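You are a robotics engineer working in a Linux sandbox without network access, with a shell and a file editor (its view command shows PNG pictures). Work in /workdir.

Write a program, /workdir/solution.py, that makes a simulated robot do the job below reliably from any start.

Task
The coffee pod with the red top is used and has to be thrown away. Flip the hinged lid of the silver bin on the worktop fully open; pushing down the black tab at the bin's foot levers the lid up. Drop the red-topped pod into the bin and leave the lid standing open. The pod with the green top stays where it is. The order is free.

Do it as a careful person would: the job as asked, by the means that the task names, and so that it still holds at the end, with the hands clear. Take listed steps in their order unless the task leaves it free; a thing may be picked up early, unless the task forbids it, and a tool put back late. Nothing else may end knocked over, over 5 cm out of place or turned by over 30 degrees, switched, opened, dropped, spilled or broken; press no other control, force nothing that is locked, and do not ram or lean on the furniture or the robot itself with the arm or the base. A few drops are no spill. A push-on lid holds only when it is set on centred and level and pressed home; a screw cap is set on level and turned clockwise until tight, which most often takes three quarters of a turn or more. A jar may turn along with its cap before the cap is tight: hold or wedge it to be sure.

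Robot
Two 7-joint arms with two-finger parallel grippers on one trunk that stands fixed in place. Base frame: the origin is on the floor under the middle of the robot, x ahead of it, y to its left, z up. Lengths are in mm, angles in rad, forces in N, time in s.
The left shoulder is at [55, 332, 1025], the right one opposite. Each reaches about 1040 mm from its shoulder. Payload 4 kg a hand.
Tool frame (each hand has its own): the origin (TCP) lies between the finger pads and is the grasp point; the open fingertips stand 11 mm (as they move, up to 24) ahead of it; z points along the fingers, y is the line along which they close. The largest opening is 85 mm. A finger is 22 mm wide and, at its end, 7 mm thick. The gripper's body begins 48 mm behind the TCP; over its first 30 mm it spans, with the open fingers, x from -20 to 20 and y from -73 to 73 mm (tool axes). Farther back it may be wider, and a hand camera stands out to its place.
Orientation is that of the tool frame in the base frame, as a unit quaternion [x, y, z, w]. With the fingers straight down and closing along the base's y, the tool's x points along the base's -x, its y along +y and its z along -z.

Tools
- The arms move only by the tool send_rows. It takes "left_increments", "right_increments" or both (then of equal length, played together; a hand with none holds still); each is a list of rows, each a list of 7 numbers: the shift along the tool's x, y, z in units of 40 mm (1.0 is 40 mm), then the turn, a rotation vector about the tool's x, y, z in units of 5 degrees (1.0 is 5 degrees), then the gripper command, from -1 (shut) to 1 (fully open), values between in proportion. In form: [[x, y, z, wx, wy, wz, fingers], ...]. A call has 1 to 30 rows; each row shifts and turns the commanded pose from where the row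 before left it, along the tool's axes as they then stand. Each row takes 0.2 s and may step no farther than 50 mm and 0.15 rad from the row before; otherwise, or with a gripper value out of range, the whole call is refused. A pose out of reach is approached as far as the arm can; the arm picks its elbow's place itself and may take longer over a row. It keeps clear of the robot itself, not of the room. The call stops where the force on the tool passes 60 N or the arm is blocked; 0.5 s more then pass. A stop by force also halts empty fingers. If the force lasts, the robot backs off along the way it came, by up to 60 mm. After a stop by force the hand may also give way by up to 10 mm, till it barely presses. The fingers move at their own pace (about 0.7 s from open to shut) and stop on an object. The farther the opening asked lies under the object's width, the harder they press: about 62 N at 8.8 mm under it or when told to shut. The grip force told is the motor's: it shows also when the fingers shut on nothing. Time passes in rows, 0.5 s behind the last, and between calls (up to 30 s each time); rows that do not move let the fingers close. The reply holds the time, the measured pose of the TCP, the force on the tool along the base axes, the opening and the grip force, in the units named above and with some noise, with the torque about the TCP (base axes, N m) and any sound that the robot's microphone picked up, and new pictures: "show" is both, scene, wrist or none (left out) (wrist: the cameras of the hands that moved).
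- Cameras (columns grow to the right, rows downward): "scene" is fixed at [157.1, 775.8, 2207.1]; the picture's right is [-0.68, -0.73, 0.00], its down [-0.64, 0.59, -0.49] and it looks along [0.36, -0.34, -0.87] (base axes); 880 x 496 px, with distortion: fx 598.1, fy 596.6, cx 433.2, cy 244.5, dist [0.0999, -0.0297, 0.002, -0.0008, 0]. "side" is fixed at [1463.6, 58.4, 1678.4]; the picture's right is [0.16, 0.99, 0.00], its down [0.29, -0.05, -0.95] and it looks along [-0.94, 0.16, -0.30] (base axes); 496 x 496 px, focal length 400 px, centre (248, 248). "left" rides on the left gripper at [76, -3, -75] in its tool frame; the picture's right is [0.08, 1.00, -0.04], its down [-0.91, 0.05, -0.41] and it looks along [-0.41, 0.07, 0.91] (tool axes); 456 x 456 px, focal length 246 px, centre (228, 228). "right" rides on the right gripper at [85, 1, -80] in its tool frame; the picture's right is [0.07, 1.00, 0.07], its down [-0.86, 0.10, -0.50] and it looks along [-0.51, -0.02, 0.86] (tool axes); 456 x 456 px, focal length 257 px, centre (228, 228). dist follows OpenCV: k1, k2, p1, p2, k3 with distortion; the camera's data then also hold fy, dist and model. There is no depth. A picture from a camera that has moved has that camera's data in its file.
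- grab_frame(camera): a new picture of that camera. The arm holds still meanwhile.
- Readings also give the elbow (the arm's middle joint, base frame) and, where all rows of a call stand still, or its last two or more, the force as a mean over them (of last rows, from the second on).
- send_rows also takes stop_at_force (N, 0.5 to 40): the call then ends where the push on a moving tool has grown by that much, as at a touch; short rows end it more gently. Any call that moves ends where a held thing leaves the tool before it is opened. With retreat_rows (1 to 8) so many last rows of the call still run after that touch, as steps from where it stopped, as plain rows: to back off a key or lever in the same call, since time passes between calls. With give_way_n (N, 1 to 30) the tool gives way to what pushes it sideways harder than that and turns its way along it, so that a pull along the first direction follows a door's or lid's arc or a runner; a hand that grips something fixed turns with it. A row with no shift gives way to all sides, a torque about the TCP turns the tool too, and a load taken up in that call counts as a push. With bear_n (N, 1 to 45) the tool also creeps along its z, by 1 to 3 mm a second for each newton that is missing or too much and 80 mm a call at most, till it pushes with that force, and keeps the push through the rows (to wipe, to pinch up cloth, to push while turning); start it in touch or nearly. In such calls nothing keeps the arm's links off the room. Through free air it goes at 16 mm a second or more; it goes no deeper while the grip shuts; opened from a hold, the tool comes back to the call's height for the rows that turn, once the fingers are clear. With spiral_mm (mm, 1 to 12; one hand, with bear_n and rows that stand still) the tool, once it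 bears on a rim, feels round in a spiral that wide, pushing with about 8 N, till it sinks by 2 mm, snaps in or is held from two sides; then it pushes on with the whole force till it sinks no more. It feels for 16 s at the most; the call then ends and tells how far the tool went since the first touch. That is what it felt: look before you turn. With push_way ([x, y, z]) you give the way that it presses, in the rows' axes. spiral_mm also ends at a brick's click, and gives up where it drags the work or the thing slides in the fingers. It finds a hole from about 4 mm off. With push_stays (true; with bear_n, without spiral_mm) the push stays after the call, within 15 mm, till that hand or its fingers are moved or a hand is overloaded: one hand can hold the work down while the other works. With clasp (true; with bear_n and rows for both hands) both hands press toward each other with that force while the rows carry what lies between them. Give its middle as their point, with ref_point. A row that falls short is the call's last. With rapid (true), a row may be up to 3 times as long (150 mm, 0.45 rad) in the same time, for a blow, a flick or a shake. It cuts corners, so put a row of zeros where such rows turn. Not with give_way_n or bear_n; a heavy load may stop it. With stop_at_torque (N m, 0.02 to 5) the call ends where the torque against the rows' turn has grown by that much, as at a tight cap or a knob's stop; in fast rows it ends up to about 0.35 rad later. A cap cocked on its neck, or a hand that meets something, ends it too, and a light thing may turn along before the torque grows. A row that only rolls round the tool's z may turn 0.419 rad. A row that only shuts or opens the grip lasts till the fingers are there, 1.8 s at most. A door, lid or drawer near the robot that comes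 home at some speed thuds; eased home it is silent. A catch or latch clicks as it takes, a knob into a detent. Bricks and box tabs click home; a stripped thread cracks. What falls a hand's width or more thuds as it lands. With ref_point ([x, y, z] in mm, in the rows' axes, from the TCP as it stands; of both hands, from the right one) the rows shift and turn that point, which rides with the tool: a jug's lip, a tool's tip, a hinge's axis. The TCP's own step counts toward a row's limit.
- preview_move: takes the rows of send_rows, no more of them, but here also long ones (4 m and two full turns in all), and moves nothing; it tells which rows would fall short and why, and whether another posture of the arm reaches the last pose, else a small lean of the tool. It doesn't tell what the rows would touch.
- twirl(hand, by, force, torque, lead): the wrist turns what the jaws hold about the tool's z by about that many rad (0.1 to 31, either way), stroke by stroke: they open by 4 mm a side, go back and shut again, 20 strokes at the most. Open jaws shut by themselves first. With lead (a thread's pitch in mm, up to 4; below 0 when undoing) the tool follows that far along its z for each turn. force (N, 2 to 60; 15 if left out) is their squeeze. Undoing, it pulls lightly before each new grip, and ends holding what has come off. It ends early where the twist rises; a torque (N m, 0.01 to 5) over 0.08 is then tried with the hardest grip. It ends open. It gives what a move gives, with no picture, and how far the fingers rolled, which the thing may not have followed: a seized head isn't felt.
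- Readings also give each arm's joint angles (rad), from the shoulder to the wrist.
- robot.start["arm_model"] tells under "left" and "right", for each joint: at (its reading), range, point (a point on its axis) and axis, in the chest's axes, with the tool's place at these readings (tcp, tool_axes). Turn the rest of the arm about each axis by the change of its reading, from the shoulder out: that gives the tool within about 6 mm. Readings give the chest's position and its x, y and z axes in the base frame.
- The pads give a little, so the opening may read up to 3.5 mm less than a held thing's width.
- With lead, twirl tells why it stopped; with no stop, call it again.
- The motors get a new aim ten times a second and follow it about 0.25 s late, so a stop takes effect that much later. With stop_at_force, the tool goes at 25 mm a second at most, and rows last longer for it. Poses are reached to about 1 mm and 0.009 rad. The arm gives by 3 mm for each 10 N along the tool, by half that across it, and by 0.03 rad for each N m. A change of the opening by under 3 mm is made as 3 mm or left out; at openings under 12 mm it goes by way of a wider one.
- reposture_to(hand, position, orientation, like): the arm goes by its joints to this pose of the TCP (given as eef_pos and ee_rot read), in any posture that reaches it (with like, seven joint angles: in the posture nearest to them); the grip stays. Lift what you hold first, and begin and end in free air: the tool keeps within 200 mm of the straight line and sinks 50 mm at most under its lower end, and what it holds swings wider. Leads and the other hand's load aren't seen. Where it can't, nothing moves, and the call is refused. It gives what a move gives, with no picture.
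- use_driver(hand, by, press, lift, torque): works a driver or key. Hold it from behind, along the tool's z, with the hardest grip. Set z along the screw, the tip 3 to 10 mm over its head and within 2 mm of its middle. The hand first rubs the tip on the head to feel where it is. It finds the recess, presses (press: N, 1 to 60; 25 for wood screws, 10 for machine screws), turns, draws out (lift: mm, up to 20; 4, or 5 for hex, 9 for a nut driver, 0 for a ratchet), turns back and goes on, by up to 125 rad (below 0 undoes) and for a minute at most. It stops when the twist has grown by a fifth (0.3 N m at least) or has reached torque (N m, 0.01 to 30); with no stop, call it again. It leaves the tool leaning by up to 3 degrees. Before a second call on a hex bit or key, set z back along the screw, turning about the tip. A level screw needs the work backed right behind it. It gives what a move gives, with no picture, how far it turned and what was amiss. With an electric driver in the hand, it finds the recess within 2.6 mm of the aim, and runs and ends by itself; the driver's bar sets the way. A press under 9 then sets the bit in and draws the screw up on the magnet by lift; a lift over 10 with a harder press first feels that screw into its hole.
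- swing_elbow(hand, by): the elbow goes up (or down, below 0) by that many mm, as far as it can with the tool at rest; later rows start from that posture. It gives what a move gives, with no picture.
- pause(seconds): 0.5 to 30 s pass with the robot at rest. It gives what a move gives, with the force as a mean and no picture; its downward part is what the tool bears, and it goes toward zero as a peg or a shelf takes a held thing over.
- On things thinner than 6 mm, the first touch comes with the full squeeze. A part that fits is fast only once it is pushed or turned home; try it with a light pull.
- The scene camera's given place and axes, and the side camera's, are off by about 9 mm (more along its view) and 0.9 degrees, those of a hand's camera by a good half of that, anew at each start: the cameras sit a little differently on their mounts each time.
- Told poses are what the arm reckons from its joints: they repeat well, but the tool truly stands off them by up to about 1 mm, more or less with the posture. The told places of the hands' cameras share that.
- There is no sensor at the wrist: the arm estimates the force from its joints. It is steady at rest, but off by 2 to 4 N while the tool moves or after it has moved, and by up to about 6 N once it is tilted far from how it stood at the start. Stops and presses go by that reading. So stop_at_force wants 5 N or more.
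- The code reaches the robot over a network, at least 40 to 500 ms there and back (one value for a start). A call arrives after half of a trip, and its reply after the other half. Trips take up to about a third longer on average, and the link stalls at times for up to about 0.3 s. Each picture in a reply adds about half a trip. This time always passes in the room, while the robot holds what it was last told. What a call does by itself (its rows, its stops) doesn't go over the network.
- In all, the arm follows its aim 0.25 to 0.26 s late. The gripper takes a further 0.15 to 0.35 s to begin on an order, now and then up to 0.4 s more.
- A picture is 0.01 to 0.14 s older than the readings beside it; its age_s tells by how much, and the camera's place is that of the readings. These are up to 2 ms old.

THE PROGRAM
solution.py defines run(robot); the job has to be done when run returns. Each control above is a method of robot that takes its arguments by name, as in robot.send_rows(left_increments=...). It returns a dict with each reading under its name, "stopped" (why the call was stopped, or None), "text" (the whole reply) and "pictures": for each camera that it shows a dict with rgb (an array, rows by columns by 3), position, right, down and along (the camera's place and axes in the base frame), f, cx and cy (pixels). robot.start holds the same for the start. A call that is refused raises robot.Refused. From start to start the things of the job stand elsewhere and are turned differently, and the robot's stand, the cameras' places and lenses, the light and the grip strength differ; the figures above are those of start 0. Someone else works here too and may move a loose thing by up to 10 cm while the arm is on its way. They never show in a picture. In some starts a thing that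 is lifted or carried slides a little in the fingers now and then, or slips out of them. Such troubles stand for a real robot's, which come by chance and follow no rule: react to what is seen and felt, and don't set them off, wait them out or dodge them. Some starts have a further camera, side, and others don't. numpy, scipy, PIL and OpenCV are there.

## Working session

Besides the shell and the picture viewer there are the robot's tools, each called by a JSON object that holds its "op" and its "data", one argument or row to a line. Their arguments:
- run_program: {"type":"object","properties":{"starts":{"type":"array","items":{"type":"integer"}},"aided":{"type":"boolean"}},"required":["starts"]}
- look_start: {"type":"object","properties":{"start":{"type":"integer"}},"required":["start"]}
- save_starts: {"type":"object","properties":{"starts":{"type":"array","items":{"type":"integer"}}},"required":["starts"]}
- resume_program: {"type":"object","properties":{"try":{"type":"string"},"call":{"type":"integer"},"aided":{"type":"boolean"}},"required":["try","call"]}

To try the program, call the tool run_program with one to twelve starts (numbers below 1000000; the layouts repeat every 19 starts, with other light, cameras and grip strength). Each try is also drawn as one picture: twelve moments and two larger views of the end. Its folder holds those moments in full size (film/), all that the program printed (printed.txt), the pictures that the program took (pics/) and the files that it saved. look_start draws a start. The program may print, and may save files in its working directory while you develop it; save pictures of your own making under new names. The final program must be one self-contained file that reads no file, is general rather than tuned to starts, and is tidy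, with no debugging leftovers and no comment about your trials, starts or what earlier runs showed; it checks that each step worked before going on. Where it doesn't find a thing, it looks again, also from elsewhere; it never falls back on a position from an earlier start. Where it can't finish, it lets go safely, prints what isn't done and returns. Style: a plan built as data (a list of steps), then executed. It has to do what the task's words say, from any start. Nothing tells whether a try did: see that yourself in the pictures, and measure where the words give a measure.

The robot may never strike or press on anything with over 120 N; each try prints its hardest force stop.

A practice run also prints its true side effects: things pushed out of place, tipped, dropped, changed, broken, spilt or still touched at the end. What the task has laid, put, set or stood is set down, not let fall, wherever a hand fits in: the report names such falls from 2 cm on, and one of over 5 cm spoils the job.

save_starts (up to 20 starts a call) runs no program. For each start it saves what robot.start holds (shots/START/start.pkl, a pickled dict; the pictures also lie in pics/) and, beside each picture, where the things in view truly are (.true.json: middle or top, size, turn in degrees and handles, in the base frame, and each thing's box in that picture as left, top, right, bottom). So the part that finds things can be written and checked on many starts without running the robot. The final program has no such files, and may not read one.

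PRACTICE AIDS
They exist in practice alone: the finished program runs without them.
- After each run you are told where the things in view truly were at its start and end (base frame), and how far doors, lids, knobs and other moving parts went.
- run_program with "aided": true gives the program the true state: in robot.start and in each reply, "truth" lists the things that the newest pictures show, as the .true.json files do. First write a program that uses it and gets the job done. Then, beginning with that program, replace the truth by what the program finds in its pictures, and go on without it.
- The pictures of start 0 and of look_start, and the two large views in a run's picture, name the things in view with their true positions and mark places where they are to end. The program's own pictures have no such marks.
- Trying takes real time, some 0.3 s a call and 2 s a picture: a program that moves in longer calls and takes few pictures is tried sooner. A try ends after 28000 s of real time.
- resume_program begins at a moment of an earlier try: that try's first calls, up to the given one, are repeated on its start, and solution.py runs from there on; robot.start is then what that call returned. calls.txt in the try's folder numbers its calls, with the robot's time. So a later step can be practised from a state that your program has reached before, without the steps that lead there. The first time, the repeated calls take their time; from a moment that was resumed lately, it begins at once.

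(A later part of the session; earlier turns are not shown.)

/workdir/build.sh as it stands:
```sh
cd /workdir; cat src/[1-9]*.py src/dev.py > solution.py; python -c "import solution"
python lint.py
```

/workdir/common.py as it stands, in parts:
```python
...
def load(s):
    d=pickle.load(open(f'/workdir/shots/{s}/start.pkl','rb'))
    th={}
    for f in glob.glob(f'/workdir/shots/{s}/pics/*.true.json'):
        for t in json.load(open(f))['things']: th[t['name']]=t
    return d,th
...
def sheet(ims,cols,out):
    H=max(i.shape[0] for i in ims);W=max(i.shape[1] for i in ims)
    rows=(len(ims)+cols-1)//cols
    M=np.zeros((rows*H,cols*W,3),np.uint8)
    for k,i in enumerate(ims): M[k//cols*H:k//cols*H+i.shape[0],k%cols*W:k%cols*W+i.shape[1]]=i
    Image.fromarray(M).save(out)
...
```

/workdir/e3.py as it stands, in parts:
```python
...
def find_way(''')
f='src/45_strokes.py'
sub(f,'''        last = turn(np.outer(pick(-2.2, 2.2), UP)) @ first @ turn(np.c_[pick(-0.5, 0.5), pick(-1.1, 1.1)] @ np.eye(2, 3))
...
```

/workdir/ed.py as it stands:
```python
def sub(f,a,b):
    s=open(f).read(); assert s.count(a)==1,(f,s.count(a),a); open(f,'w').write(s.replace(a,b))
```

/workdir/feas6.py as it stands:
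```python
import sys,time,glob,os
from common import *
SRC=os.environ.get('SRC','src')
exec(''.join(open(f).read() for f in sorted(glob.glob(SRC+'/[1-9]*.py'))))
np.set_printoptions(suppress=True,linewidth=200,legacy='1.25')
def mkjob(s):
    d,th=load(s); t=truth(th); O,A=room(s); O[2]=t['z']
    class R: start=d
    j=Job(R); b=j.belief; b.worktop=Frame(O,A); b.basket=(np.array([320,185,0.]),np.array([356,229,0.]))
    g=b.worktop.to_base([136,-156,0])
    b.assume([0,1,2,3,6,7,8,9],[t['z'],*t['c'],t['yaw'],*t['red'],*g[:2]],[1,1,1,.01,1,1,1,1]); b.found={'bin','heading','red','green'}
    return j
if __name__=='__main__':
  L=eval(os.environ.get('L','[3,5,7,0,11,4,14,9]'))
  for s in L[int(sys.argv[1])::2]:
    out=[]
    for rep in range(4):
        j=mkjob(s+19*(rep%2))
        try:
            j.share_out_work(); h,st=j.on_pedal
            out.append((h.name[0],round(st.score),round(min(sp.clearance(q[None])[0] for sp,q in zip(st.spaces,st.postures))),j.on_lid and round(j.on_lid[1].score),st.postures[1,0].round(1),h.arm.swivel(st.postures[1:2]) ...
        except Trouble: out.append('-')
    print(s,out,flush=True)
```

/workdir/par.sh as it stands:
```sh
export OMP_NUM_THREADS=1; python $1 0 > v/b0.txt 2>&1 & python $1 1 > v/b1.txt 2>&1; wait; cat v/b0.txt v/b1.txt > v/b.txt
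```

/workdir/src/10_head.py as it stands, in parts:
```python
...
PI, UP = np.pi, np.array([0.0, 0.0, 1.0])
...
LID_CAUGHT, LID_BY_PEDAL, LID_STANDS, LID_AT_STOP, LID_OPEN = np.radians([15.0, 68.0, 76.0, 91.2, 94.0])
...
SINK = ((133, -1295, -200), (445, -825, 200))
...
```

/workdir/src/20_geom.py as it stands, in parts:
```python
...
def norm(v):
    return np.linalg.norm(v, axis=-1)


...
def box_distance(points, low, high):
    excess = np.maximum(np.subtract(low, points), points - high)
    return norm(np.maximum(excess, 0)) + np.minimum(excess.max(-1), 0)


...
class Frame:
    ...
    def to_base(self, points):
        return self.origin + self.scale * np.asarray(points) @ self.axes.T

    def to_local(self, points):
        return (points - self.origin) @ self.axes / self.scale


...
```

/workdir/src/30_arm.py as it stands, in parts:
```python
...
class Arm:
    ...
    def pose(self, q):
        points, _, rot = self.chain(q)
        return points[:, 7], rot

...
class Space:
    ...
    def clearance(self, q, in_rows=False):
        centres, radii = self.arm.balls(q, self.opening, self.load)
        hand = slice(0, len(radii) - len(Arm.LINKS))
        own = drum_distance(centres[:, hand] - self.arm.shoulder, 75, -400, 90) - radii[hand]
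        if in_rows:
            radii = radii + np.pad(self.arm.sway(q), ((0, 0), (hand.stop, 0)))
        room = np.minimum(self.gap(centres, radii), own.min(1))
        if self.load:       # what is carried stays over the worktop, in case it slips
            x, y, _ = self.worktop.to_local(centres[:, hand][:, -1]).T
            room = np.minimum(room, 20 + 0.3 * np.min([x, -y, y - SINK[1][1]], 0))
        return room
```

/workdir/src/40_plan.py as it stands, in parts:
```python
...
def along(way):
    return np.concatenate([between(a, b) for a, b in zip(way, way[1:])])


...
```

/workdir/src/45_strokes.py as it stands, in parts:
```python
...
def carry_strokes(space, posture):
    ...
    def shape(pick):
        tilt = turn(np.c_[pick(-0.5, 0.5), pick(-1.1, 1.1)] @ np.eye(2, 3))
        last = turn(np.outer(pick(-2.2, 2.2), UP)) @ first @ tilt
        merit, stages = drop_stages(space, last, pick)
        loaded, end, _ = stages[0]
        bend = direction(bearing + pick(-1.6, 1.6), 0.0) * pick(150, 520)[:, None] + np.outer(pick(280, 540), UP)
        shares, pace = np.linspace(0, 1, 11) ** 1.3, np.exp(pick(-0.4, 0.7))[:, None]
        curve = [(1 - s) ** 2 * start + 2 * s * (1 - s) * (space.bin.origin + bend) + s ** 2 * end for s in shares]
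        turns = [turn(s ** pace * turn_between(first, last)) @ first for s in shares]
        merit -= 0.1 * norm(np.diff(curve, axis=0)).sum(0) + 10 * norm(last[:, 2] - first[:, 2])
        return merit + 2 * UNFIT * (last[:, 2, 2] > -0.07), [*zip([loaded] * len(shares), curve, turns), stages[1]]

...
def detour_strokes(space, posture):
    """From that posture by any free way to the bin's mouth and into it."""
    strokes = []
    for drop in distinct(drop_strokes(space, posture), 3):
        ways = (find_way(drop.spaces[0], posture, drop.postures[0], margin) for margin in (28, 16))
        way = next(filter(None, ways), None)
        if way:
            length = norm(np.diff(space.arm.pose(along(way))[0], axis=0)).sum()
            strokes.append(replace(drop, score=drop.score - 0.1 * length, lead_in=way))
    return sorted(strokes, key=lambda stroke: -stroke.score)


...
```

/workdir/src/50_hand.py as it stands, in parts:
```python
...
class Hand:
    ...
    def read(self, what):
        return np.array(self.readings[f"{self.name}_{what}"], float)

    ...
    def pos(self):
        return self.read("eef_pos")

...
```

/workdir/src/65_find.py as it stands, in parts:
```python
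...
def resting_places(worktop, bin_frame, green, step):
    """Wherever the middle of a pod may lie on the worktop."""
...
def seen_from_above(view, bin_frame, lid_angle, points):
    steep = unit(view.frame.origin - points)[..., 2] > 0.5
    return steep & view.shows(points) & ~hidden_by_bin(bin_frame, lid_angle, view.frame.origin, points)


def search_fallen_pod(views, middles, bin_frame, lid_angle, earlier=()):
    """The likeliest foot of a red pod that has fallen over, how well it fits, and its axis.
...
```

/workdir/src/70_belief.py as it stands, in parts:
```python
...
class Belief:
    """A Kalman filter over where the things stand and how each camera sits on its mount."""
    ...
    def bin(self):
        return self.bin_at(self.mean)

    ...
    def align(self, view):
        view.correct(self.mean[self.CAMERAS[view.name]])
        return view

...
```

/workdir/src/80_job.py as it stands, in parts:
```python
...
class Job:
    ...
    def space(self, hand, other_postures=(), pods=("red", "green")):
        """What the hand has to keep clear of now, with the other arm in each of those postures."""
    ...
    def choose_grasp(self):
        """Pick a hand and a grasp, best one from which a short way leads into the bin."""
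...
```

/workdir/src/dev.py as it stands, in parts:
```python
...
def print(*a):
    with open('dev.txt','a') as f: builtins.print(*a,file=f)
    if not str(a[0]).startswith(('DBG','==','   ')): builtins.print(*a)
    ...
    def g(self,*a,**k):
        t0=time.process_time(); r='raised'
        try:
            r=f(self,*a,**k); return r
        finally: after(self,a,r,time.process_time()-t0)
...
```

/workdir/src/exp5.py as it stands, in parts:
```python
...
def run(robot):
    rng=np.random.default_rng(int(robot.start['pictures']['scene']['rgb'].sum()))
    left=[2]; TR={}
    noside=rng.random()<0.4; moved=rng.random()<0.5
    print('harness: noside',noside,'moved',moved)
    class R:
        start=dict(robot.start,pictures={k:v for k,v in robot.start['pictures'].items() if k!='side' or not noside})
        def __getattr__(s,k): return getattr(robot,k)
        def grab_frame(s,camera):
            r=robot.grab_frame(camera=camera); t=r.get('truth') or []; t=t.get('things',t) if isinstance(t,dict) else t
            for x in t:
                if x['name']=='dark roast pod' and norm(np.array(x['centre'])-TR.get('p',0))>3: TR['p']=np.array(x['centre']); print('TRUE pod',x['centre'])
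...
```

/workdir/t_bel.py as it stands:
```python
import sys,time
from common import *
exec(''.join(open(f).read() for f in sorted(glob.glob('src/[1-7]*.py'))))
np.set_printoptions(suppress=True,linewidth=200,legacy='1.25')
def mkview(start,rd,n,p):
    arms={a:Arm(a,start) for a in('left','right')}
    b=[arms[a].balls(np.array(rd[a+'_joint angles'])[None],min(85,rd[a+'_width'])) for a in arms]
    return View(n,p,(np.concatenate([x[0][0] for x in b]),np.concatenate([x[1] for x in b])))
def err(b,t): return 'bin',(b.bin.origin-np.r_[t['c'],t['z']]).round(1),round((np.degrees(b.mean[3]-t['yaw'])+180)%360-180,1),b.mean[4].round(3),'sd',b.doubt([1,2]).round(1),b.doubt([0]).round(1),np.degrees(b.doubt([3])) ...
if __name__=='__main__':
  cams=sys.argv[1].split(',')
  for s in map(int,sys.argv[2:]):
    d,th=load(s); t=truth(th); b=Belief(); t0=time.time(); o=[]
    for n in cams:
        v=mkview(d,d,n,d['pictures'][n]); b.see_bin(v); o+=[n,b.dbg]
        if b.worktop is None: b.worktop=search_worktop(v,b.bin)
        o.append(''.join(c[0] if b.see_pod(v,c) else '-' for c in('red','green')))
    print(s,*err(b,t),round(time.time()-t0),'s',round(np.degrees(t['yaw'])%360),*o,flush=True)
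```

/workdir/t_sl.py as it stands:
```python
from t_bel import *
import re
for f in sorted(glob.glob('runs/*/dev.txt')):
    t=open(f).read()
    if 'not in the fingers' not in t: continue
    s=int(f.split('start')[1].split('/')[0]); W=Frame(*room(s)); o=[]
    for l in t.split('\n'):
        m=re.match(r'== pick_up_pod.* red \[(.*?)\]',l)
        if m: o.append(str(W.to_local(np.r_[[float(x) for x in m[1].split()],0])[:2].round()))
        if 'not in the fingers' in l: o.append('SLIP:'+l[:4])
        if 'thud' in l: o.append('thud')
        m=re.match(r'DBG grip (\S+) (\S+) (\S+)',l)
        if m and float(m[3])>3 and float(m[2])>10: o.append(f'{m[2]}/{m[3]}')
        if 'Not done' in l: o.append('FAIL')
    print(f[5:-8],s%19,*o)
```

```bash
cd /workdir && grep -v "study" runs/030_start415/dev.txt | sed -E "s/bin \[.*lid [0-9.]+ //; s/\['bin.*'red'\] \[[^]]*\]//" | uniq | cut -c1-150; cat > t_end.py <<'E'
from t_bel import *
ims=[]
for d in sys.argv[2:]:
    st,L=pickle.load(open(d+'/log.pkl','rb'))
    for e in L[-int(sys.argv[1]):-1]:
        n,p=e['pics'][-1]
        if n in('left','right'): ims.append((255*(p['rgb']/255)**0.6).astype(np.uint8))
sheet(ims,4,'v/a.png')
E
python t_end.py 6 runs/030_start415
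```

```text
== let_go t=199.9 cpu=0.0 red [748.3  16.6]  [None, None, None] 
   fallen ['left'] (array([ 875.86608864, -155.3004962 ,  918.81928448]), -0.19798796403377406, array([0., 1., 0.]))
   fallen ['scene', 'side'] (array([385.42064552, 108.54413833, 918.81928448]), -0.16431250942528242, array([0., 1., 0.]))
   fallen ['left'] (array([ 875.86608864, -155.3004962 ,  918.81928448]), -0.19798796403377406, array([0., 1., 0.]))
   travel left [ 440.  116. 1146.] 63 t=210.8 cpu=0.0 
   fallen ['left'] (array([380.75724814, 111.90510045, 918.81928448]), -0.19709598322030952, array([0., 1., 0.]))
   travel left [ 470.  329. 1340.] 45 t=221.2 cpu=0.1 
DBG inbin False
   fallen ['left'] (array([380.75724814, 111.90510045, 918.81928448]), -0.19867123490675595, array([0., 1., 0.]))
   travel left [ 612.  586. 1128.] 58 t=233.2 cpu=0.2 
   fallen ['left'] (array([760.69488345, 703.14112283, 918.81928448]), -0.1237827953905038, array([-1.,  0.,  0.]))
   travel left [ 844.  -47. 1076.] 23 t=258.6 cpu=0.4 
   fallen ['left'] (array([ 944.77608663, -175.99568218,  918.81928448]), 0.279061733805818, array([-0.70710678, -0.70710678,  0.        ]))
== find_pod t=258.6 cpu=12.9 red [ 944.8 -176. ]  [None, None, None] 
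== choose_grasp t=258.6 cpu=68.7 red [ 944.8 -176. ]  [None, None, ('left', -60)] 
DBG grip 68.0 68.5 0.1
   travel left [ 878. -132.  978.] -60 t=303.3 cpu=0.4 
   fallen ['left'] (array([ 945.12486899, -176.98350243,  918.81928448]), 0.4084217664855846, array([-0.70710678, -0.70710678,  0.        ]))
DBG grip 38.4 48.1 23.1
DBG grip 33.4 48.1 23.4
DBG grip 28.4 48.1 23.4
== pick_up_pod t=319.0 cpu=1.8 red [ 945.1 -177. ]  [None, None, ('left', -60)] 
   lid True 94.0
NOTE 337.9 send_rows heard: thud
DBG grip 68.0 68.0 0.0
== drop_pod t=341.5 cpu=0.7 red [ 945.1 -177. ]  [None, None, ('left', -60)] 
   travel left [ 500.  339. 1332.] 51 t=344.3 cpu=0.0 
DBG inbin True
== check_pod t=344.3 cpu=1.4 red [ 945.1 -177. ]  [None, None, ('left', -60)] 
   travel left [ 121.  634. 1127.] 162 t=356.2 cpu=0.1 
== clear_hands t=356.2 cpu=0.6 red [ 945.1 -177. ]  [None, None, ('left', -60)] 
   lid True 94.0
== check_lid t=356.2 cpu=1.0 red [ 945.1 -177. ]  [None, None, ('left', -60)] 
```

View /workdir/v/a.png

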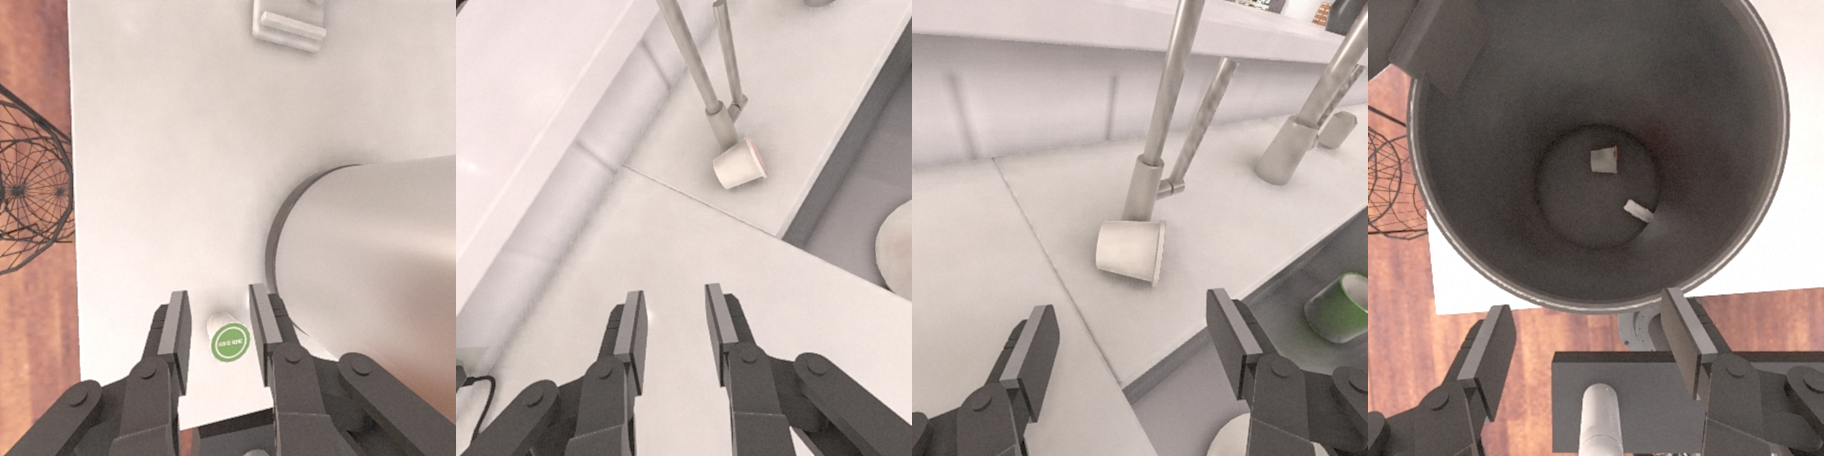

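```bash
cd /workdir && cat > t_tap2.py <<'E'
from t_bel import *
o=[]
for d in sorted(glob.glob('runs/01[678]*')+glob.glob('runs/02[679]*')):
    if '415' in d: continue
    try: st,L=pickle.load(open(d+'/log.pkl','rb'))
    except Exception: continue
    W=Frame(*L[-1]['worktop']); X=W.to_base([550,-892,22])
    for i,e in enumerate(L[:-1]):
        for n,p in e['pics']:
            if n in('left','right') and norm(X-p['position'])<600:
                b=Belief(); b.mean=L[i+1]['mean'].copy(); b.worktop=W; v=b.align(mkview(st,e['rd'],n,p))
                if not seen_from_above(v,b.bin,e['lid'],X[None])[0]: continue
                P=b.resting_places(5); f,sc,_=search_fallen_pod([v],P[norm(P-X)<90],b.bin,e['lid']); o.append((round(sc-norm(f-v.frame.origin)/1000,2),round(norm(X-p['position'])),d[5:],i))
print(len(o),sorted(o)[::-1][:6])
ims=[]
for d in sorted(glob.glob('runs/02[79]*')):
    t=open(d+'/dev.txt').read()
    if 'inbin True' in t or '415' in d: continue
    st,L=pickle.load(open(d+'/log.pkl','rb')); print(d)
    for e in L[-3:-1]: ims.append((255*(e['pics'][-1][1]['rgb']/255)**0.55).astype(np.uint8))
sheet(ims,4,'v/a.png')
E
OMP_NUM_THREADS=1 python t_tap2.py
```

```text
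20 [(-0.09, 392, '016_start244', 22), (-0.09, 352, '017_start242', 36), (-0.11, 354, '017_start242', 35), (-0.12, 417, '017_start243', 33), (-0.13, 419, '017_start229', 21), (-0.16, 407, '017_start243', 19)]
runs/027_start409
runs/027_start413
runs/027_start425
runs/029_start405
```

View /workdir/v/a.png

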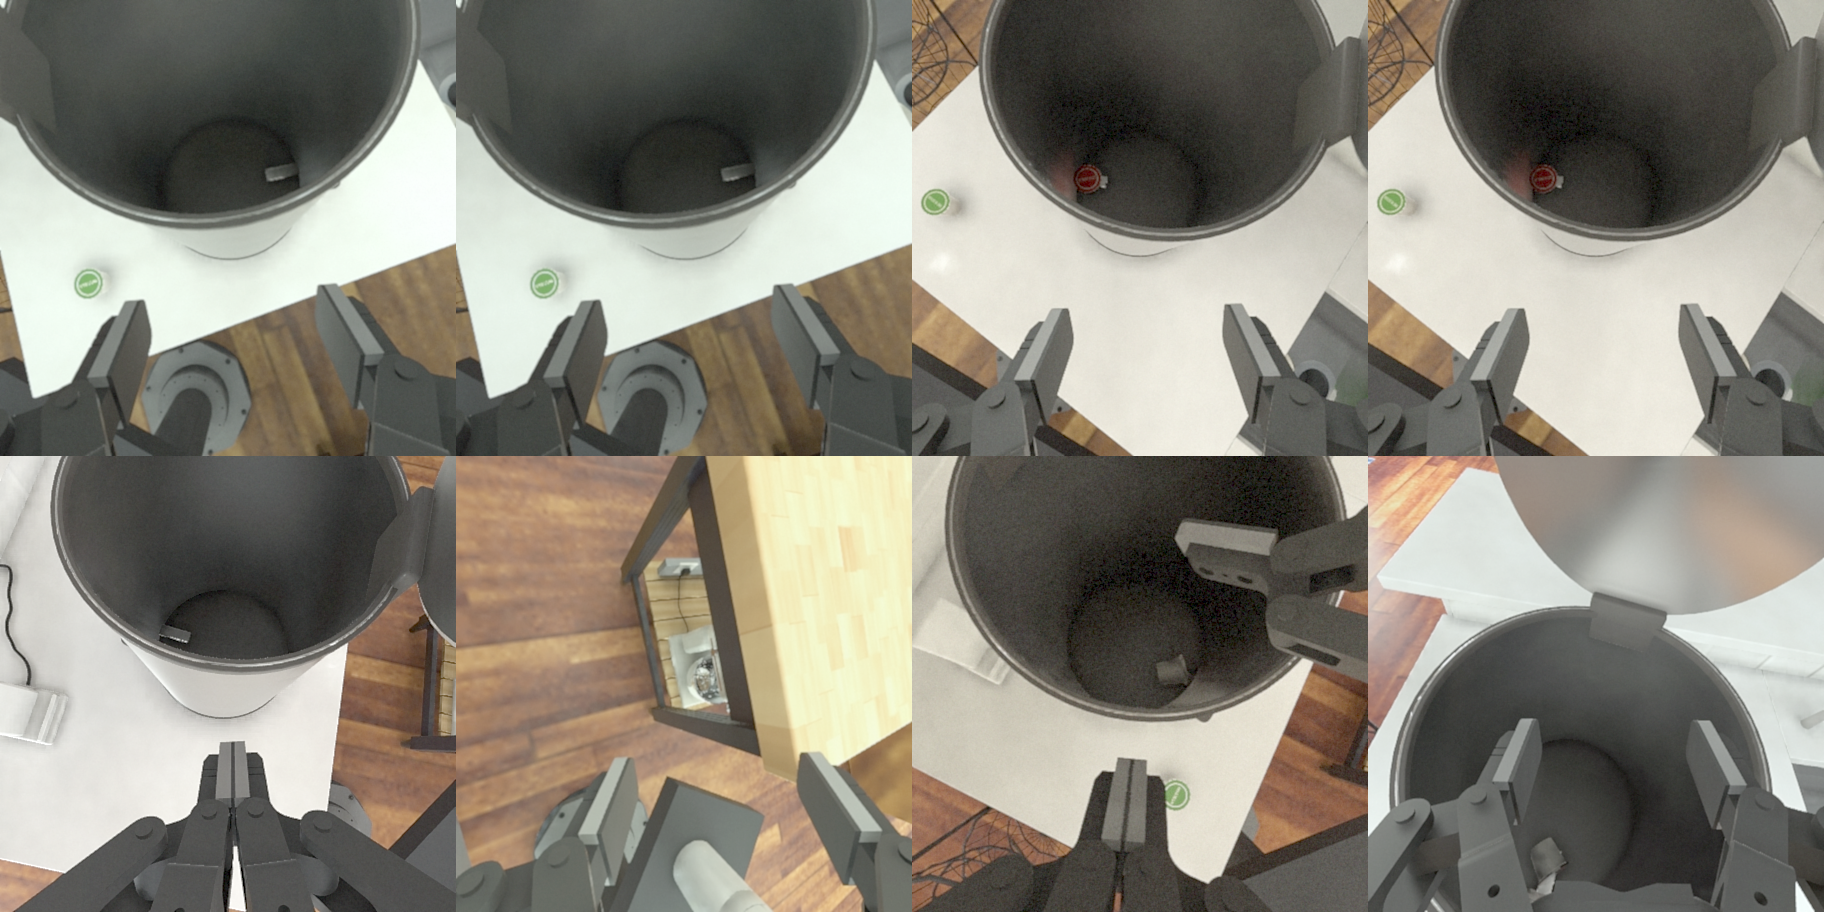

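```bash
cd /workdir && sed -i 's/noside=rng.random()<0.4/noside=rng.random()<0.7/' src/exp5.py && cat src/[1-9]*.py src/dev.py src/exp5.py > solution.py && python -c "import solution"
```

```text
(no output)
```

{"op": "run_program", "data": {
  "starts": [437,444,448,441,442,445,450,454,455,449],
  "aided": true
}}

```text
start 437: the program ran to its end; ended at 586 s after 243 calls; force stops 0; side effects: pod dark on the floor; picture: runs/031_start437/film.png
truly, at the start (base frame, mm): trash can lid middle [536.0, 584.0, 1275.0], turned to -0.0 degrees (shut 0.0, open 94.0); dark roast pod middle [589.0, 360.0, 934.0], turned 114.0 degrees; trash can middle [535.0, 583.0, 1085.0], turned 177.0 degrees; house blend pod middle [493.0, 785.0, 934.0], turned -84.0 degrees; trash can pedal middle [543.0, 733.0, 951.0], turned to -0.0 degrees (shut 0.0, open 6.0)
truly, at the end (base frame, mm): trash can lid middle [529.0, 435.0, 1386.0], turned to 94.0 degrees (shut 0.0, open 94.0); dark roast pod middle [-257.0, -597.0, 16.0], turned 80.0 degrees; trash can top [536.0, 583.0, 936.0], turned 177.0 degrees; trash can middle [536.0, 583.0, 1085.0], turned 177.0 degrees
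truly, parts that move: trash can lid turns from 0 (shut) to 94 (open) degrees: -0 at the start, -0 to 94 on the way, 94 at the end; trash can pedal turns from 0 (shut) to 6 (open) degrees: -0 at the start, -0 to 6.5 on the way, -0 at the end; peninsula top drawer slides from 0 (shut) to 410 (open) mm: 0 at the start, 0 to 0 on the way, 0 at the end; filter tap lever turns from 0 (shut) to 60 (open) degrees: 0 at the start, 0 to 0 on the way, 0 at the end
harness: noside True moved True
TRUE pod [589.0, 360.0, 934.0]
NOTE 57.5 send_rows heard: click
harness: belief shifted [57. 10.  0.]
pick_up_pod: it doesn't stand where it was seen before
NOTE 180.5 send_rows heard: thud
harness: let fall from [ 474.  377. 1090.]
drop_pod: the pod is not in the fingers
TRUE pod [521.0, 224.0, 931.0]
NOTE 241.2 send_rows heard: thud, thud, thud
harness: let fall from [ 402.  365. 1148.]
drop_pod: the pod is not in the fingers
TRUE pod [-257.0, -597.0, 16.0]
find_pod: no picture shows the red pod
find_pod: no picture shows the red pod
Not done: the red pod is not in the bin.

start 444: the program ran to its end; ended at 491 s after 263 calls; force stops 0; side effects: pod dark on the floor; picture: runs/031_start444/film.png
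truly, at the start (base frame, mm): trash can lid middle [751.0, 15.0, 1269.0], turned to -0.0 degrees (shut 0.0, open 94.0); dark roast pod middle [870.0, -242.0, 927.0], turned 71.0 degrees; house blend pod middle [519.0, 150.0, 927.0], turned -51.0 degrees
truly, at the end (base frame, mm): trash can lid middle [629.0, -70.0, 1379.0], turned to 94.0 degrees (shut 0.0, open 94.0); dark roast pod middle [256.0, -22.0, 10.0], turned -39.0 degrees; trash can top [750.0, 14.0, 930.0], turned 125.0 degrees
truly, parts that move: trash can lid turns from 0 (shut) to 94 (open) degrees: -0 at the start, -0 to 94 on the way, 94 at the end; trash can pedal turns from 0 (shut) to 6 (open) degrees: -0 at the start, -0 to 6.5 on the way, -0 at the end; peninsula top drawer slides from 0 (shut) to 410 (open) mm: 0 at the start, 0 to 0 on the way, 0 at the end; filter tap lever turns from 0 (shut) to 60 (open) degrees: 0 at the start, 0 to 0 on the way, 0 at the end
harness: noside False moved False
TRUE pod [870.0, -242.0, 927.0]
NOTE 65.5 send_rows heard: click
NOTE 152.1 send_rows heard: thud
NOTE 153.7 send_rows heard: thud, thud, thud
harness: let fall from [ 777. -271. 1492.]
drop_pod: the pod is not in the fingers
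TRUE pod [256.0, -22.0, 10.0]
find_pod: no picture shows the red pod
pick_up_pod: the red pod is no longer there
find_pod: no picture shows the red pod
Not done: the red pod is not in the bin.

start 448: the program ran to its end; ended at 279 s after 116 calls; force stops 0; side effects: none; picture: runs/031_start448/film.png
truly, at the start (base frame, mm): trash can lid middle [801.0, -586.0, 1276.0], turned to -0.0 degrees (shut 0.0, open 94.0); dark roast pod middle [518.0, -616.0, 934.0], turned 44.0 degrees; house blend pod middle [525.0, -175.0, 934.0], turned -85.0 degrees
truly, at the end (base frame, mm): trash can lid middle [737.0, -720.0, 1387.0], turned to 94.0 degrees (shut 0.0, open 94.0); dark roast pod middle [773.0, -512.0, 956.0], turned 121.0 degrees; trash can top [801.0, -587.0, 937.0], turned 154.0 degrees
truly, parts that move: trash can lid turns from 0 (shut) to 94 (open) degrees: -0 at the start, -0 to 94 on the way, 94 at the end; trash can pedal turns from 0 (shut) to 6 (open) degrees: -0 at the start, -0 to 6.5 on the way, -0 at the end; peninsula top drawer slides from 0 (shut) to 410 (open) mm: 0 at the start, 0 to 0 on the way, 0 at the end
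harness: noside True moved True
TRUE pod [518.0, -616.0, 934.0]
NOTE 70.3 send_rows heard: click
harness: belief shifted [-74. -54.   0.]
pick_up_pod: it doesn't stand where it was seen before
NOTE 157.6 send_rows heard: thud
harness: let fall from [ 595. -571. 1274.]
drop_pod: the pod is not in the fingers
TRUE pod [638.0, -574.0, 934.0]
harness: let fall from [ 625. -571. 1002.]
drop_pod: the pod is not in the fingers
TRUE pod [628.0, -661.0, 932.0]
TRUE pod [753.0, -571.0, 1313.0]
NOTE 266.8 send_rows heard: thud
TRUE pod [773.0, -512.0, 956.0]

start 441: the program ran to its end; ended at 492 s after 211 calls; force stops 0; side effects: none; picture: runs/031_start441/film.png
truly, at the start (base frame, mm): trash can lid middle [721.0, 66.0, 1284.0], turned to -0.0 degrees (shut 0.0, open 94.0); dark roast pod middle [909.0, -216.0, 943.0], turned 18.0 degrees; house blend pod middle [474.0, 165.0, 943.0], turned -49.0 degrees; trash can pedal middle [675.0, 207.0, 960.0], turned to -0.0 degrees (shut 0.0, open 6.0)
truly, at the end (base frame, mm): trash can lid middle [766.0, -76.0, 1395.0], turned to 94.0 degrees (shut 0.0, open 94.0); dark roast pod middle [1080.0, -362.0, 730.0], turned 55.0 degrees; trash can top [721.0, 65.0, 945.0], turned -162.0 degrees
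truly, parts that move: trash can lid turns from 0 (shut) to 94 (open) degrees: -0 at the start, -0 to 94 on the way, 94 at the end; trash can pedal turns from 0 (shut) to 6 (open) degrees: -0 at the start, -0 to 6.5 on the way, -0 at the end; peninsula top drawer slides from 0 (shut) to 410 (open) mm: 0 at the start, 0 to 0 on the way, 0 at the end; filter tap lever turns from 0 (shut) to 60 (open) degrees: 0 at the start, 0 to 0 on the way, 0 at the end
harness: noside True moved True
TRUE pod [909.0, -216.0, 943.0]
NOTE 63.2 send_rows heard: click
harness: belief shifted [-53.  60.   0.]
pick_up_pod: it doesn't stand where it was seen before
NOTE 181.9 send_rows heard: thud, thud
harness: let fall from [ 838. -211. 1066.]
drop_pod: the pod is not in the fingers
TRUE pod [1080.0, -362.0, 730.0]
find_pod: no picture shows the red pod
find_pod: no picture shows the red pod
Not done: the red pod is not in the bin.

start 442: the program ran to its end; ended at 374 s after 199 calls; force stops 0; side effects: pod dark on the floor; picture: runs/031_start442/film.png
truly, at the start (base frame, mm): trash can lid middle [749.0, -88.0, 1273.0], turned to -0.0 degrees (shut 0.0, open 94.0); dark roast pod middle [744.0, -412.0, 931.0], turned -178.0 degrees; house blend pod middle [483.0, 83.0, 931.0], turned -52.0 degrees
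truly, at the end (base frame, mm): trash can lid middle [733.0, -236.0, 1384.0], turned to 94.0 degrees (shut 0.0, open 94.0); dark roast pod middle [86.0, -2229.0, 14.0], turned -177.0 degrees; house blend pod middle [483.0, 83.0, 931.0], turned -52.0 degrees
truly, parts that move: trash can lid turns from 0 (shut) to 94 (open) degrees: -0 at the start, -0 to 94 on the way, 94 at the end; trash can pedal turns from 0 (shut) to 6 (open) degrees: -0 at the start, -0 to 6.5 on the way, -0 at the end; peninsula top drawer slides from 0 (shut) to 410 (open) mm: 0 at the start, 0 to 0 on the way, 0 at the end; filter tap lever turns from 0 (shut) to 60 (open) degrees: 0 at the start, 0 to 0 on the way, 0 at the end
harness: noside True moved True
TRUE pod [744.0, -412.0, 931.0]
NOTE 49.9 send_rows heard: click
harness: belief shifted [-55. -27.   0.]
pick_up_pod: it doesn't stand where it was seen before
NOTE 152.6 send_rows heard: thud, thud, thud
NOTE 154.2 send_rows heard: thud
harness: let fall from [ 722. -400. 1016.]
drop_pod: the pod is not in the fingers
TRUE pod [86.0, -2229.0, 14.0]
find_pod: no picture shows the red pod
find_pod: no picture shows the red pod
Not done: the red pod is not in the bin.

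start 445: the program ran to its end; ended at 272 s after 113 calls; force stops 0; side effects: none; picture: runs/031_start445/film.png
truly, at the start (base frame, mm): trash can lid middle [663.0, 132.0, 1278.0], turned to -0.0 degrees (shut 0.0, open 94.0); dark roast pod middle [652.0, -278.0, 936.0], turned -25.0 degrees; house blend pod middle [549.0, 328.0, 936.0], turned -95.0 degrees; trash can pedal middle [517.0, 161.0, 953.0], turned to -0.0 degrees (shut 0.0, open 6.0); trash can middle [664.0, 132.0, 1087.0], turned -101.0 degrees
truly, at the end (base frame, mm): trash can lid middle [809.0, 103.0, 1388.0], turned to 94.0 degrees (shut 0.0, open 94.0); dark roast pod middle [680.0, 216.0, 958.0], turned 25.0 degrees
truly, parts that move: trash can lid turns from 0 (shut) to 94 (open) degrees: -0 at the start, -0 to 94 on the way, 94 at the end; trash can pedal turns from 0 (shut) to 6 (open) degrees: -0 at the start, -0 to 6.5 on the way, -0 at the end; peninsula top drawer slides from 0 (shut) to 410 (open) mm: 0 at the start, 0 to 0 on the way, 0 at the end; filter tap lever turns from 0 (shut) to 60 (open) degrees: 0 at the start, 0 to 0 on the way, 0 at the end
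harness: noside True moved True
TRUE pod [652.0, -278.0, 936.0]
NOTE 35.0 send_rows heard: click
harness: belief shifted [ 60. -30.   0.]
pick_up_pod: it doesn't stand where it was seen before
NOTE 142.3 send_rows heard: thud, thud
harness: let fall from [ 567. -165. 1152.]
drop_pod: the pod is not in the fingers
TRUE pod [513.0, -33.0, 934.0]
harness: let fall from [ 512.  -34. 1004.]
drop_pod: the pod is not in the fingers
TRUE pod [576.0, -39.0, 934.0]
TRUE pod [642.0, 135.0, 1316.0]
NOTE 258.4 send_rows heard: thud
TRUE pod [680.0, 216.0, 958.0]

start 450: the program ran to its end; ended at 281 s after 130 calls; force stops 0; side effects: none; picture: runs/031_start450/film.png
truly, at the start (base frame, mm): trash can lid middle [624.0, 390.0, 1270.0], turned to -0.0 degrees (shut 0.0, open 94.0); dark roast pod middle [717.0, 103.0, 929.0], turned 110.0 degrees; trash can pedal middle [478.0, 361.0, 946.0], turned to -0.0 degrees (shut 0.0, open 6.0); trash can middle [625.0, 391.0, 1080.0], turned -79.0 degrees
truly, at the end (base frame, mm): trash can lid middle [770.0, 420.0, 1381.0], turned to 94.0 degrees (shut 0.0, open 94.0); dark roast pod middle [612.0, 364.0, 953.0], turned 54.0 degrees; trash can pedal middle [478.0, 361.0, 946.0], turned to -0.0 degrees (shut 0.0, open 6.0)
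truly, parts that move: trash can lid turns from 0 (shut) to 94 (open) degrees: -0 at the start, -0 to 94 on the way, 94 at the end; trash can pedal turns from 0 (shut) to 6 (open) degrees: -0 at the start, -0 to 6.5 on the way, -0 at the end; filter tap lever turns from 0 (shut) to 60 (open) degrees: 0 at the start, 0 to 0 on the way, 0 at the end; peninsula top drawer slides from 0 (shut) to 410 (open) mm: 0 at the start, 0 to 0 on the way, 0 at the end
harness: noside False moved True
TRUE pod [717.0, 103.0, 929.0]
NOTE 59.4 send_rows heard: click
harness: belief shifted [ -2. -37.   0.]
pick_up_pod: it doesn't stand where it was seen before
NOTE 176.3 send_rows heard: thud
harness: let fall from [ 650.  135. 1180.]
drop_pod: the pod is not in the fingers
TRUE pod [811.0, 213.0, 927.0]
NOTE 225.3 send_rows heard: thud
harness: let fall from [ 778.  186. 1089.]
drop_pod: the pod is not in the fingers
TRUE pod [927.0, 366.0, 927.0]
TRUE pod [603.0, 376.0, 1310.0]
NOTE 267.1 send_rows heard: thud
TRUE pod [612.0, 364.0, 953.0]

start 454: the program ran to its end; ended at 252 s after 104 calls; force stops 0; side effects: none; picture: runs/031_start454/film.png
truly, at the start (base frame, mm): trash can lid middle [641.0, 330.0, 1276.0], turned to -0.0 degrees (shut 0.0, open 94.0); dark roast pod middle [785.0, 25.0, 934.0], turned 174.0 degrees; trash can pedal middle [492.0, 327.0, 952.0], turned to -0.0 degrees (shut 0.0, open 6.0); house blend pod middle [521.0, 512.0, 934.0], turned -87.0 degrees; trash can middle [642.0, 330.0, 1085.0], turned -89.0 degrees
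truly, at the end (base frame, mm): trash can lid middle [790.0, 334.0, 1387.0], turned to 94.0 degrees (shut 0.0, open 94.0); dark roast pod middle [599.0, 394.0, 956.0], turned 31.0 degrees; trash can top [642.0, 331.0, 937.0], turned -89.0 degrees
truly, parts that move: trash can lid turns from 0 (shut) to 94 (open) degrees: -0 at the start, -0 to 94 on the way, 94 at the end; trash can pedal turns from 0 (shut) to 6 (open) degrees: -0 at the start, -0 to 6.5 on the way, -0 at the end; peninsula top drawer slides from 0 (shut) to 410 (open) mm: 0 at the start, 0 to 0 on the way, 0 at the end; filter tap lever turns from 0 (shut) to 60 (open) degrees: 0 at the start, 0 to 0 on the way, 0 at the end
harness: noside True moved False
TRUE pod [785.0, 25.0, 934.0]
NOTE 52.3 send_rows heard: click
NOTE 139.1 send_rows heard: thud
harness: let fall from [ 676.   52. 1165.]
drop_pod: the pod is not in the fingers
TRUE pod [625.0, -100.0, 932.0]
NOTE 185.2 send_rows heard: thud
harness: let fall from [ 612.  -17. 1121.]
drop_pod: the pod is not in the fingers
TRUE pod [583.0, 7.0, 932.0]
TRUE pod [628.0, 331.0, 1315.0]
NOTE 238.7 send_rows heard: thud
TRUE pod [599.0, 394.0, 956.0]

start 455: the program ran to its end; ended at 378 s after 230 calls; force stops 0; side effects: none; picture: runs/031_start455/film.png
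truly, at the start (base frame, mm): trash can lid middle [663.0, 31.0, 1285.0], turned to -0.0 degrees (shut 0.0, open 94.0); dark roast pod middle [583.0, -185.0, 943.0], turned 174.0 degrees; house blend pod middle [581.0, 398.0, 943.0], turned -97.0 degrees; trash can pedal middle [552.0, -68.0, 960.0], turned to -0.0 degrees (shut 0.0, open 6.0); trash can middle [664.0, 32.0, 1094.0], turned -48.0 degrees
truly, at the end (base frame, mm): trash can lid middle [775.0, 130.0, 1395.0], turned to 94.0 degrees (shut 0.0, open 94.0); dark roast pod middle [515.0, -496.0, 726.0], turned -41.0 degrees; trash can top [664.0, 32.0, 945.0], turned -48.0 degrees; filter tap lever middle [894.0, -423.0, 1004.0], turned to 0.0 degrees (shut 0.0, open 60.0); kitchen faucet lever middle [873.0, -672.0, 991.0], turned to 0.0 degrees (shut 0.0, open 60.0)
truly, parts that move: trash can lid turns from 0 (shut) to 94 (open) degrees: -0 at the start, -0 to 94 on the way, 94 at the end; trash can pedal turns from 0 (shut) to 6 (open) degrees: -0 at the start, -0 to 6.5 on the way, -0 at the end; filter tap lever turns from 0 (shut) to 60 (open) degrees: 0 at the start, 0 to 0 on the way, 0 at the end; peninsula top drawer slides from 0 (shut) to 410 (open) mm: 0 at the start, 0 to 0 on the way, 0 at the end; kitchen faucet lever turns from 0 (shut) to 60 (open) degrees: 0 at the start, 0 to 0 on the way, 0 at the end
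harness: noside False moved True
TRUE pod [583.0, -185.0, 943.0]
NOTE 47.7 send_rows heard: click
harness: belief shifted [-21. -69.   0.]
pick_up_pod: it doesn't stand where it was seen before
NOTE 154.5 send_rows heard: thud, thud
harness: let fall from [ 565. -184. 1103.]
drop_pod: the pod is not in the fingers
TRUE pod [515.0, -496.0, 726.0]
find_pod: no picture shows the red pod
find_pod: no picture shows the red pod
Not done: the red pod is not in the bin.

start 449: the program ran to its end; ended at 377 s after 189 calls; force stops 0; side effects: pod dark on the floor; picture: runs/031_start449/film.png
truly, at the start (base frame, mm): trash can lid middle [726.0, 252.0, 1287.0], turned to -0.0 degrees (shut 0.0, open 94.0); dark roast pod middle [868.0, 85.0, 946.0], turned 92.0 degrees; house blend pod middle [473.0, 280.0, 946.0], turned -40.0 degrees; trash can pedal middle [590.0, 312.0, 963.0], turned to -0.0 degrees (shut 0.0, open 6.0); trash can middle [727.0, 252.0, 1097.0], turned -114.0 degrees
truly, at the end (base frame, mm): trash can lid middle [862.0, 192.0, 1398.0], turned to 94.0 degrees (shut 0.0, open 94.0); dark roast pod middle [747.0, -8.0, 28.0], turned 86.0 degrees; trash can top [727.0, 252.0, 948.0], turned -114.0 degrees; filter tap lever middle [1331.0, 89.0, 1007.0], turned to 0.0 degrees (shut 0.0, open 60.0); trash can middle [727.0, 252.0, 1097.0], turned -114.0 degrees; side plate middle [1129.0, -164.0, 720.0], turned -12.0 degrees
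truly, parts that move: trash can lid turns from 0 (shut) to 94 (open) degrees: -0 at the start, -0 to 94 on the way, 94 at the end; trash can pedal turns from 0 (shut) to 6 (open) degrees: -0 at the start, -0 to 6.5 on the way, -0 at the end; peninsula top drawer slides from 0 (shut) to 410 (open) mm: 0 at the start, 0 to 0 on the way, 0 at the end; filter tap lever turns from 0 (shut) to 60 (open) degrees: 0 at the start, 0 to 0 on the way, 0 at the end
harness: noside True moved False
TRUE pod [868.0, 85.0, 946.0]
NOTE 50.2 send_rows heard: click
NOTE 151.4 send_rows heard: thud, thud, thud
NOTE 152.9 send_rows heard: thud, thud
harness: let fall from [ 764.   60. 1180.]
drop_pod: the pod is not in the fingers
TRUE pod [747.0, -8.0, 28.0]
find_pod: no picture shows the red pod
find_pod: no picture shows the red pod
Not done: the red pod is not in the bin.
```

```bash
cd /workdir && sh build.sh && python t_sl.py | grep 031 | cut -c1-250; rm -rf src_bak3; cp -r src src_bak3; python - <<'E'
from ed import sub
sub('src/30_arm.py','''            x, y, _ = self.worktop.to_local(centres[:, hand][:, -1]).T
            room = np.minimum(room, 20 + 0.3 * np.min([x, -y, y - SINK[1][1]], 0))
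        return room
''','''            room = np.minimum(room, 20 + 0.3 * self.inland(centres[:, hand][:, -1]))
        return room

    def inland(self, points):
        """How far the points are from being over the worktop's edges or the sink."""
        x, y, _ = np.moveaxis(self.worktop.to_local(points), -1, 0)
        return np.min([x, -y, y - SINK[1][1]], 0)

    def carrying_cost(self, path):
        """The length of a path, which counts for more near an edge."""
        return (norm(np.diff(path, axis=0)) * (0.04 + 0.5 * np.exp(-self.inland(path[1:]) / 150))).sum(0)
''')
sub('src/45_strokes.py','merit -= 0.1 * norm(np.diff(curve, axis=0)).sum(0) + 10','merit -= space.carrying_cost(np.array(curve)) + 10')
sub('src/45_strokes.py','''            length = norm(np.diff(space.arm.pose(along(way))[0], axis=0)).sum()
            strokes.append(replace(drop, score=drop.score - 0.1 * length, lead_in=way))''','''            cost = space.carrying_cost(space.arm.pose(along(way))[0])
            strokes.append(replace(drop, score=drop.score - cost, lead_in=way))''')
E
cat > feas8.py <<'E'
from feas6 import *
rng=np.random.default_rng(1); N=rng.normal(0,1,(600,3))*[1,1,0]
for s in list(range(19))[int(sys.argv[1])::2]:
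    j=mkjob(s); b=j.belief; b.lid=LID_OPEN; t0=time.time(); j.choose_grasp(); h,g=j.on_pod; c=j.carry; W=b.worktop
    P=np.r_[g.pos[1:],h.arm.pose(along(c.lead_in))[0] if c.lead_in else np.zeros((0,3)),c.pos]
    run=np.r_[0,np.cumsum(norm(np.diff(P,axis=0)))]; Q=np.stack([np.interp(np.arange(15,run[-1],30),run,P[:,i]) for i in range(3)],1); o=[]
    for q in Q:
        if norm((q-b.bin.origin)[:2])<115: o.append(0); continue
        f=q*[1,1,0]+W.origin[2]*UP; X=f+N*9*np.sqrt(max(q[2]-W.origin[2]-30,0)); lost=np.zeros(len(N),bool); stop=lost.copy()
        for t in np.linspace(0.1,1,10):
            Y=f+t*(X-f); l=W.to_local(Y); stop|=norm(Y-b.bin.origin)<140
            lost|=~stop&((l[:,0]<0)|(l[:,1]>0)|(box_distance(l,*SINK)<0))
        lost|=~stop&(np.min([norm(X-k.arm.shoulder) for k in j.hands],0)>1020); o.append(lost.mean())
    print(s,h.name[0],len(c.pos),round(run[-1]),round(np.sum(o),2),round(np.mean(o),3),'bin',W.to_local(b.bin.origin)[:2].round(),*W.to_local(Q[1:20:4]).round().astype(int),round(time.time()-t0),flush=True)
E
SRC=src_bak3 sh par.sh feas8.py; sort -n v/b.txt; awk '{a+=$5;b+=$6}END{print a/NR,b/NR}' v/b.txt
```

```text
undefined set() unused set()
long []
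031_start437 0 [ 187. -588.] 45.6/33.3 [ 187. -589.] thud SLIP:drop 43.3/22.4 43.3/51.5 [ 103. -715.] thud SLIP:drop FAIL
031_start441 4 [ 216. -730.] 46.8/31.2 [ 215. -730.] thud SLIP:drop FAIL
031_start442 5 [  33. -706.] 44.1/23.5 44.4/39.3 [  33. -706.] thud thud SLIP:drop FAIL
031_start444 7 44.0/21.7 44.3/32.8 [ 161. -680.] thud thud SLIP:drop [ -25. -647.] FAIL
031_start445 8 [ 288. -751.] 45.1/27.9 [ 289. -751.] thud SLIP:drop 44.3/20.6 44.3/33.8 [ 131. -519.] SLIP:drop 45.6/33.9 [ 197. -518.] thud
031_start448 11 [  90. -595.] 46.8/61.0 [  90. -595.] thud SLIP:drop 44.0/48.7 [ 213. -564.] SLIP:drop 48.8/83.3 [ 196. -649.] thud
031_start449 12 44.9/33.3 [ 240. -584.] thud thud SLIP:drop FAIL
031_start450 13 [ 328. -714.] 45.9/28.0 [ 328. -714.] thud SLIP:drop 45.9/27.4 [ 426. -609.] thud SLIP:drop 45.9/28.0 [ 550. -460.] thud
031_start454 17 46.8/76.2 [ 373. -656.] thud SLIP:drop 43.9/47.0 [ 209. -771.] thud SLIP:drop 44.9/49.2 [ 171. -662.] thud
031_start455 18 [ 209. -734.] 45.6/21.6 45.6/21.0 45.6/21.2 [ 209. -734.] thud SLIP:drop FAIL
0 l 12 695 7.73 0.336 bin [ 158. -361.] [ 187 -589   75] [ 107 -576  157] [  25 -549  239] [ -26 -493  330] [  14 -405  391] 32
1 r 12 645 2.87 0.13 bin [ 215. -366.] [ 234 -693   75] [ 193 -676  185] [ 153 -639  291] [ 132 -566  382] [ 148 -455  417] 20
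2 l 12 682 0.57 0.025 bin [ 167. -413.] [ 360 -662   75] [ 351 -637  192] [ 331 -598  303] [ 289 -539  397] [ 215 -455  429] 21
3 r 2 1238 12.94 0.315 bin [ 150. -372.] [  50 -597   75] [  43 -616  193] [  21 -628  310] [  -3 -632  426] [  -1 -623  545] 86
4 r 12 792 5.31 0.204 bin [ 257. -393.] [ 214 -729   75] [ 159 -670  157] [ 101 -600  235] [  53 -525  316] [  35 -441  397] 14
5 r 12 698 7.28 0.316 bin [ 240. -455.] [  37 -707   75] [  23 -634  165] [  16 -551  251] [  26 -468  336] [  84 -398  408] 16
6 r 12 657 2.16 0.098 bin [ 304. -350.] [ 218 -708   75] [ 209 -665  185] [ 203 -606  289] [ 207 -527  380] [ 234 -422  425] 24
7 r 2 1425 10.29 0.219 bin [ 231. -407.] [ 162 -682   75] [ 167 -705  192] [ 158 -725  310] [ 134 -734  427] [  99 -728  539] 35
8 l 12 719 1.88 0.078 bin [ 267. -341.] [ 291 -751   75] [ 278 -703  183] [ 263 -639  283] [ 252 -559  371] [ 248 -454  426] 22
9 r 12 718 2.73 0.114 bin [ 265. -361.] [ 211 -750   75] [ 192 -711  185] [ 178 -653  289] [ 176 -574  379] [ 200 -468  426] 10
10 r 12 656 3.59 0.163 bin [ 214. -418.] [ 175 -744   75] [ 144 -702  181] [ 115 -646  283] [ 100 -574  377] [ 128 -475  428] 28
11 r 12 609 2.47 0.123 bin [ 375. -590.] [  91 -595   75] [ 102 -558  188] [ 129 -523  299] [ 191 -511  398] [ 295 -555  418] 12
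12 r 12 609 2.26 0.113 bin [ 277. -368.] [ 241 -584   75] [ 191 -587  182] [ 145 -569  291] [ 138 -500  384] [ 188 -397  411] 29
13 l 12 726 2.86 0.119 bin [ 247. -424.] [ 330 -714   75] [ 282 -727  182] [ 232 -714  290] [ 204 -644  379] [ 213 -531  413] 23
14 r 12 637 2.43 0.116 bin [ 375. -416.] [  66 -599   75] [ 100 -589  189] [ 148 -570  297] [ 214 -534  390] [ 304 -469  426] 19
15 r 12 679 4.83 0.21 bin [ 172. -428.] [ 144 -752   75] [ 103 -721  182] [  66 -673  285] [  49 -600  377] [  82 -497  421] 30
16 l 12 680 1.04 0.045 bin [ 224. -338.] [ 367 -613   75] [ 313 -608  180] [ 252 -588  281] [ 197 -539  375] [ 173 -436  422] 19
17 l 12 735 1.27 0.051 bin [ 247. -344.] [ 374 -656   75] [ 317 -641  177] [ 256 -612  276] [ 206 -558  369] [ 193 -459  427] 20
18 r 12 590 3.16 0.158 bin [ 263. -510.] [ 209 -734   75] [ 206 -744  194] [ 207 -734  314] [ 219 -669  408] [ 240 -554  414] 18
4.08789 0.154368
```

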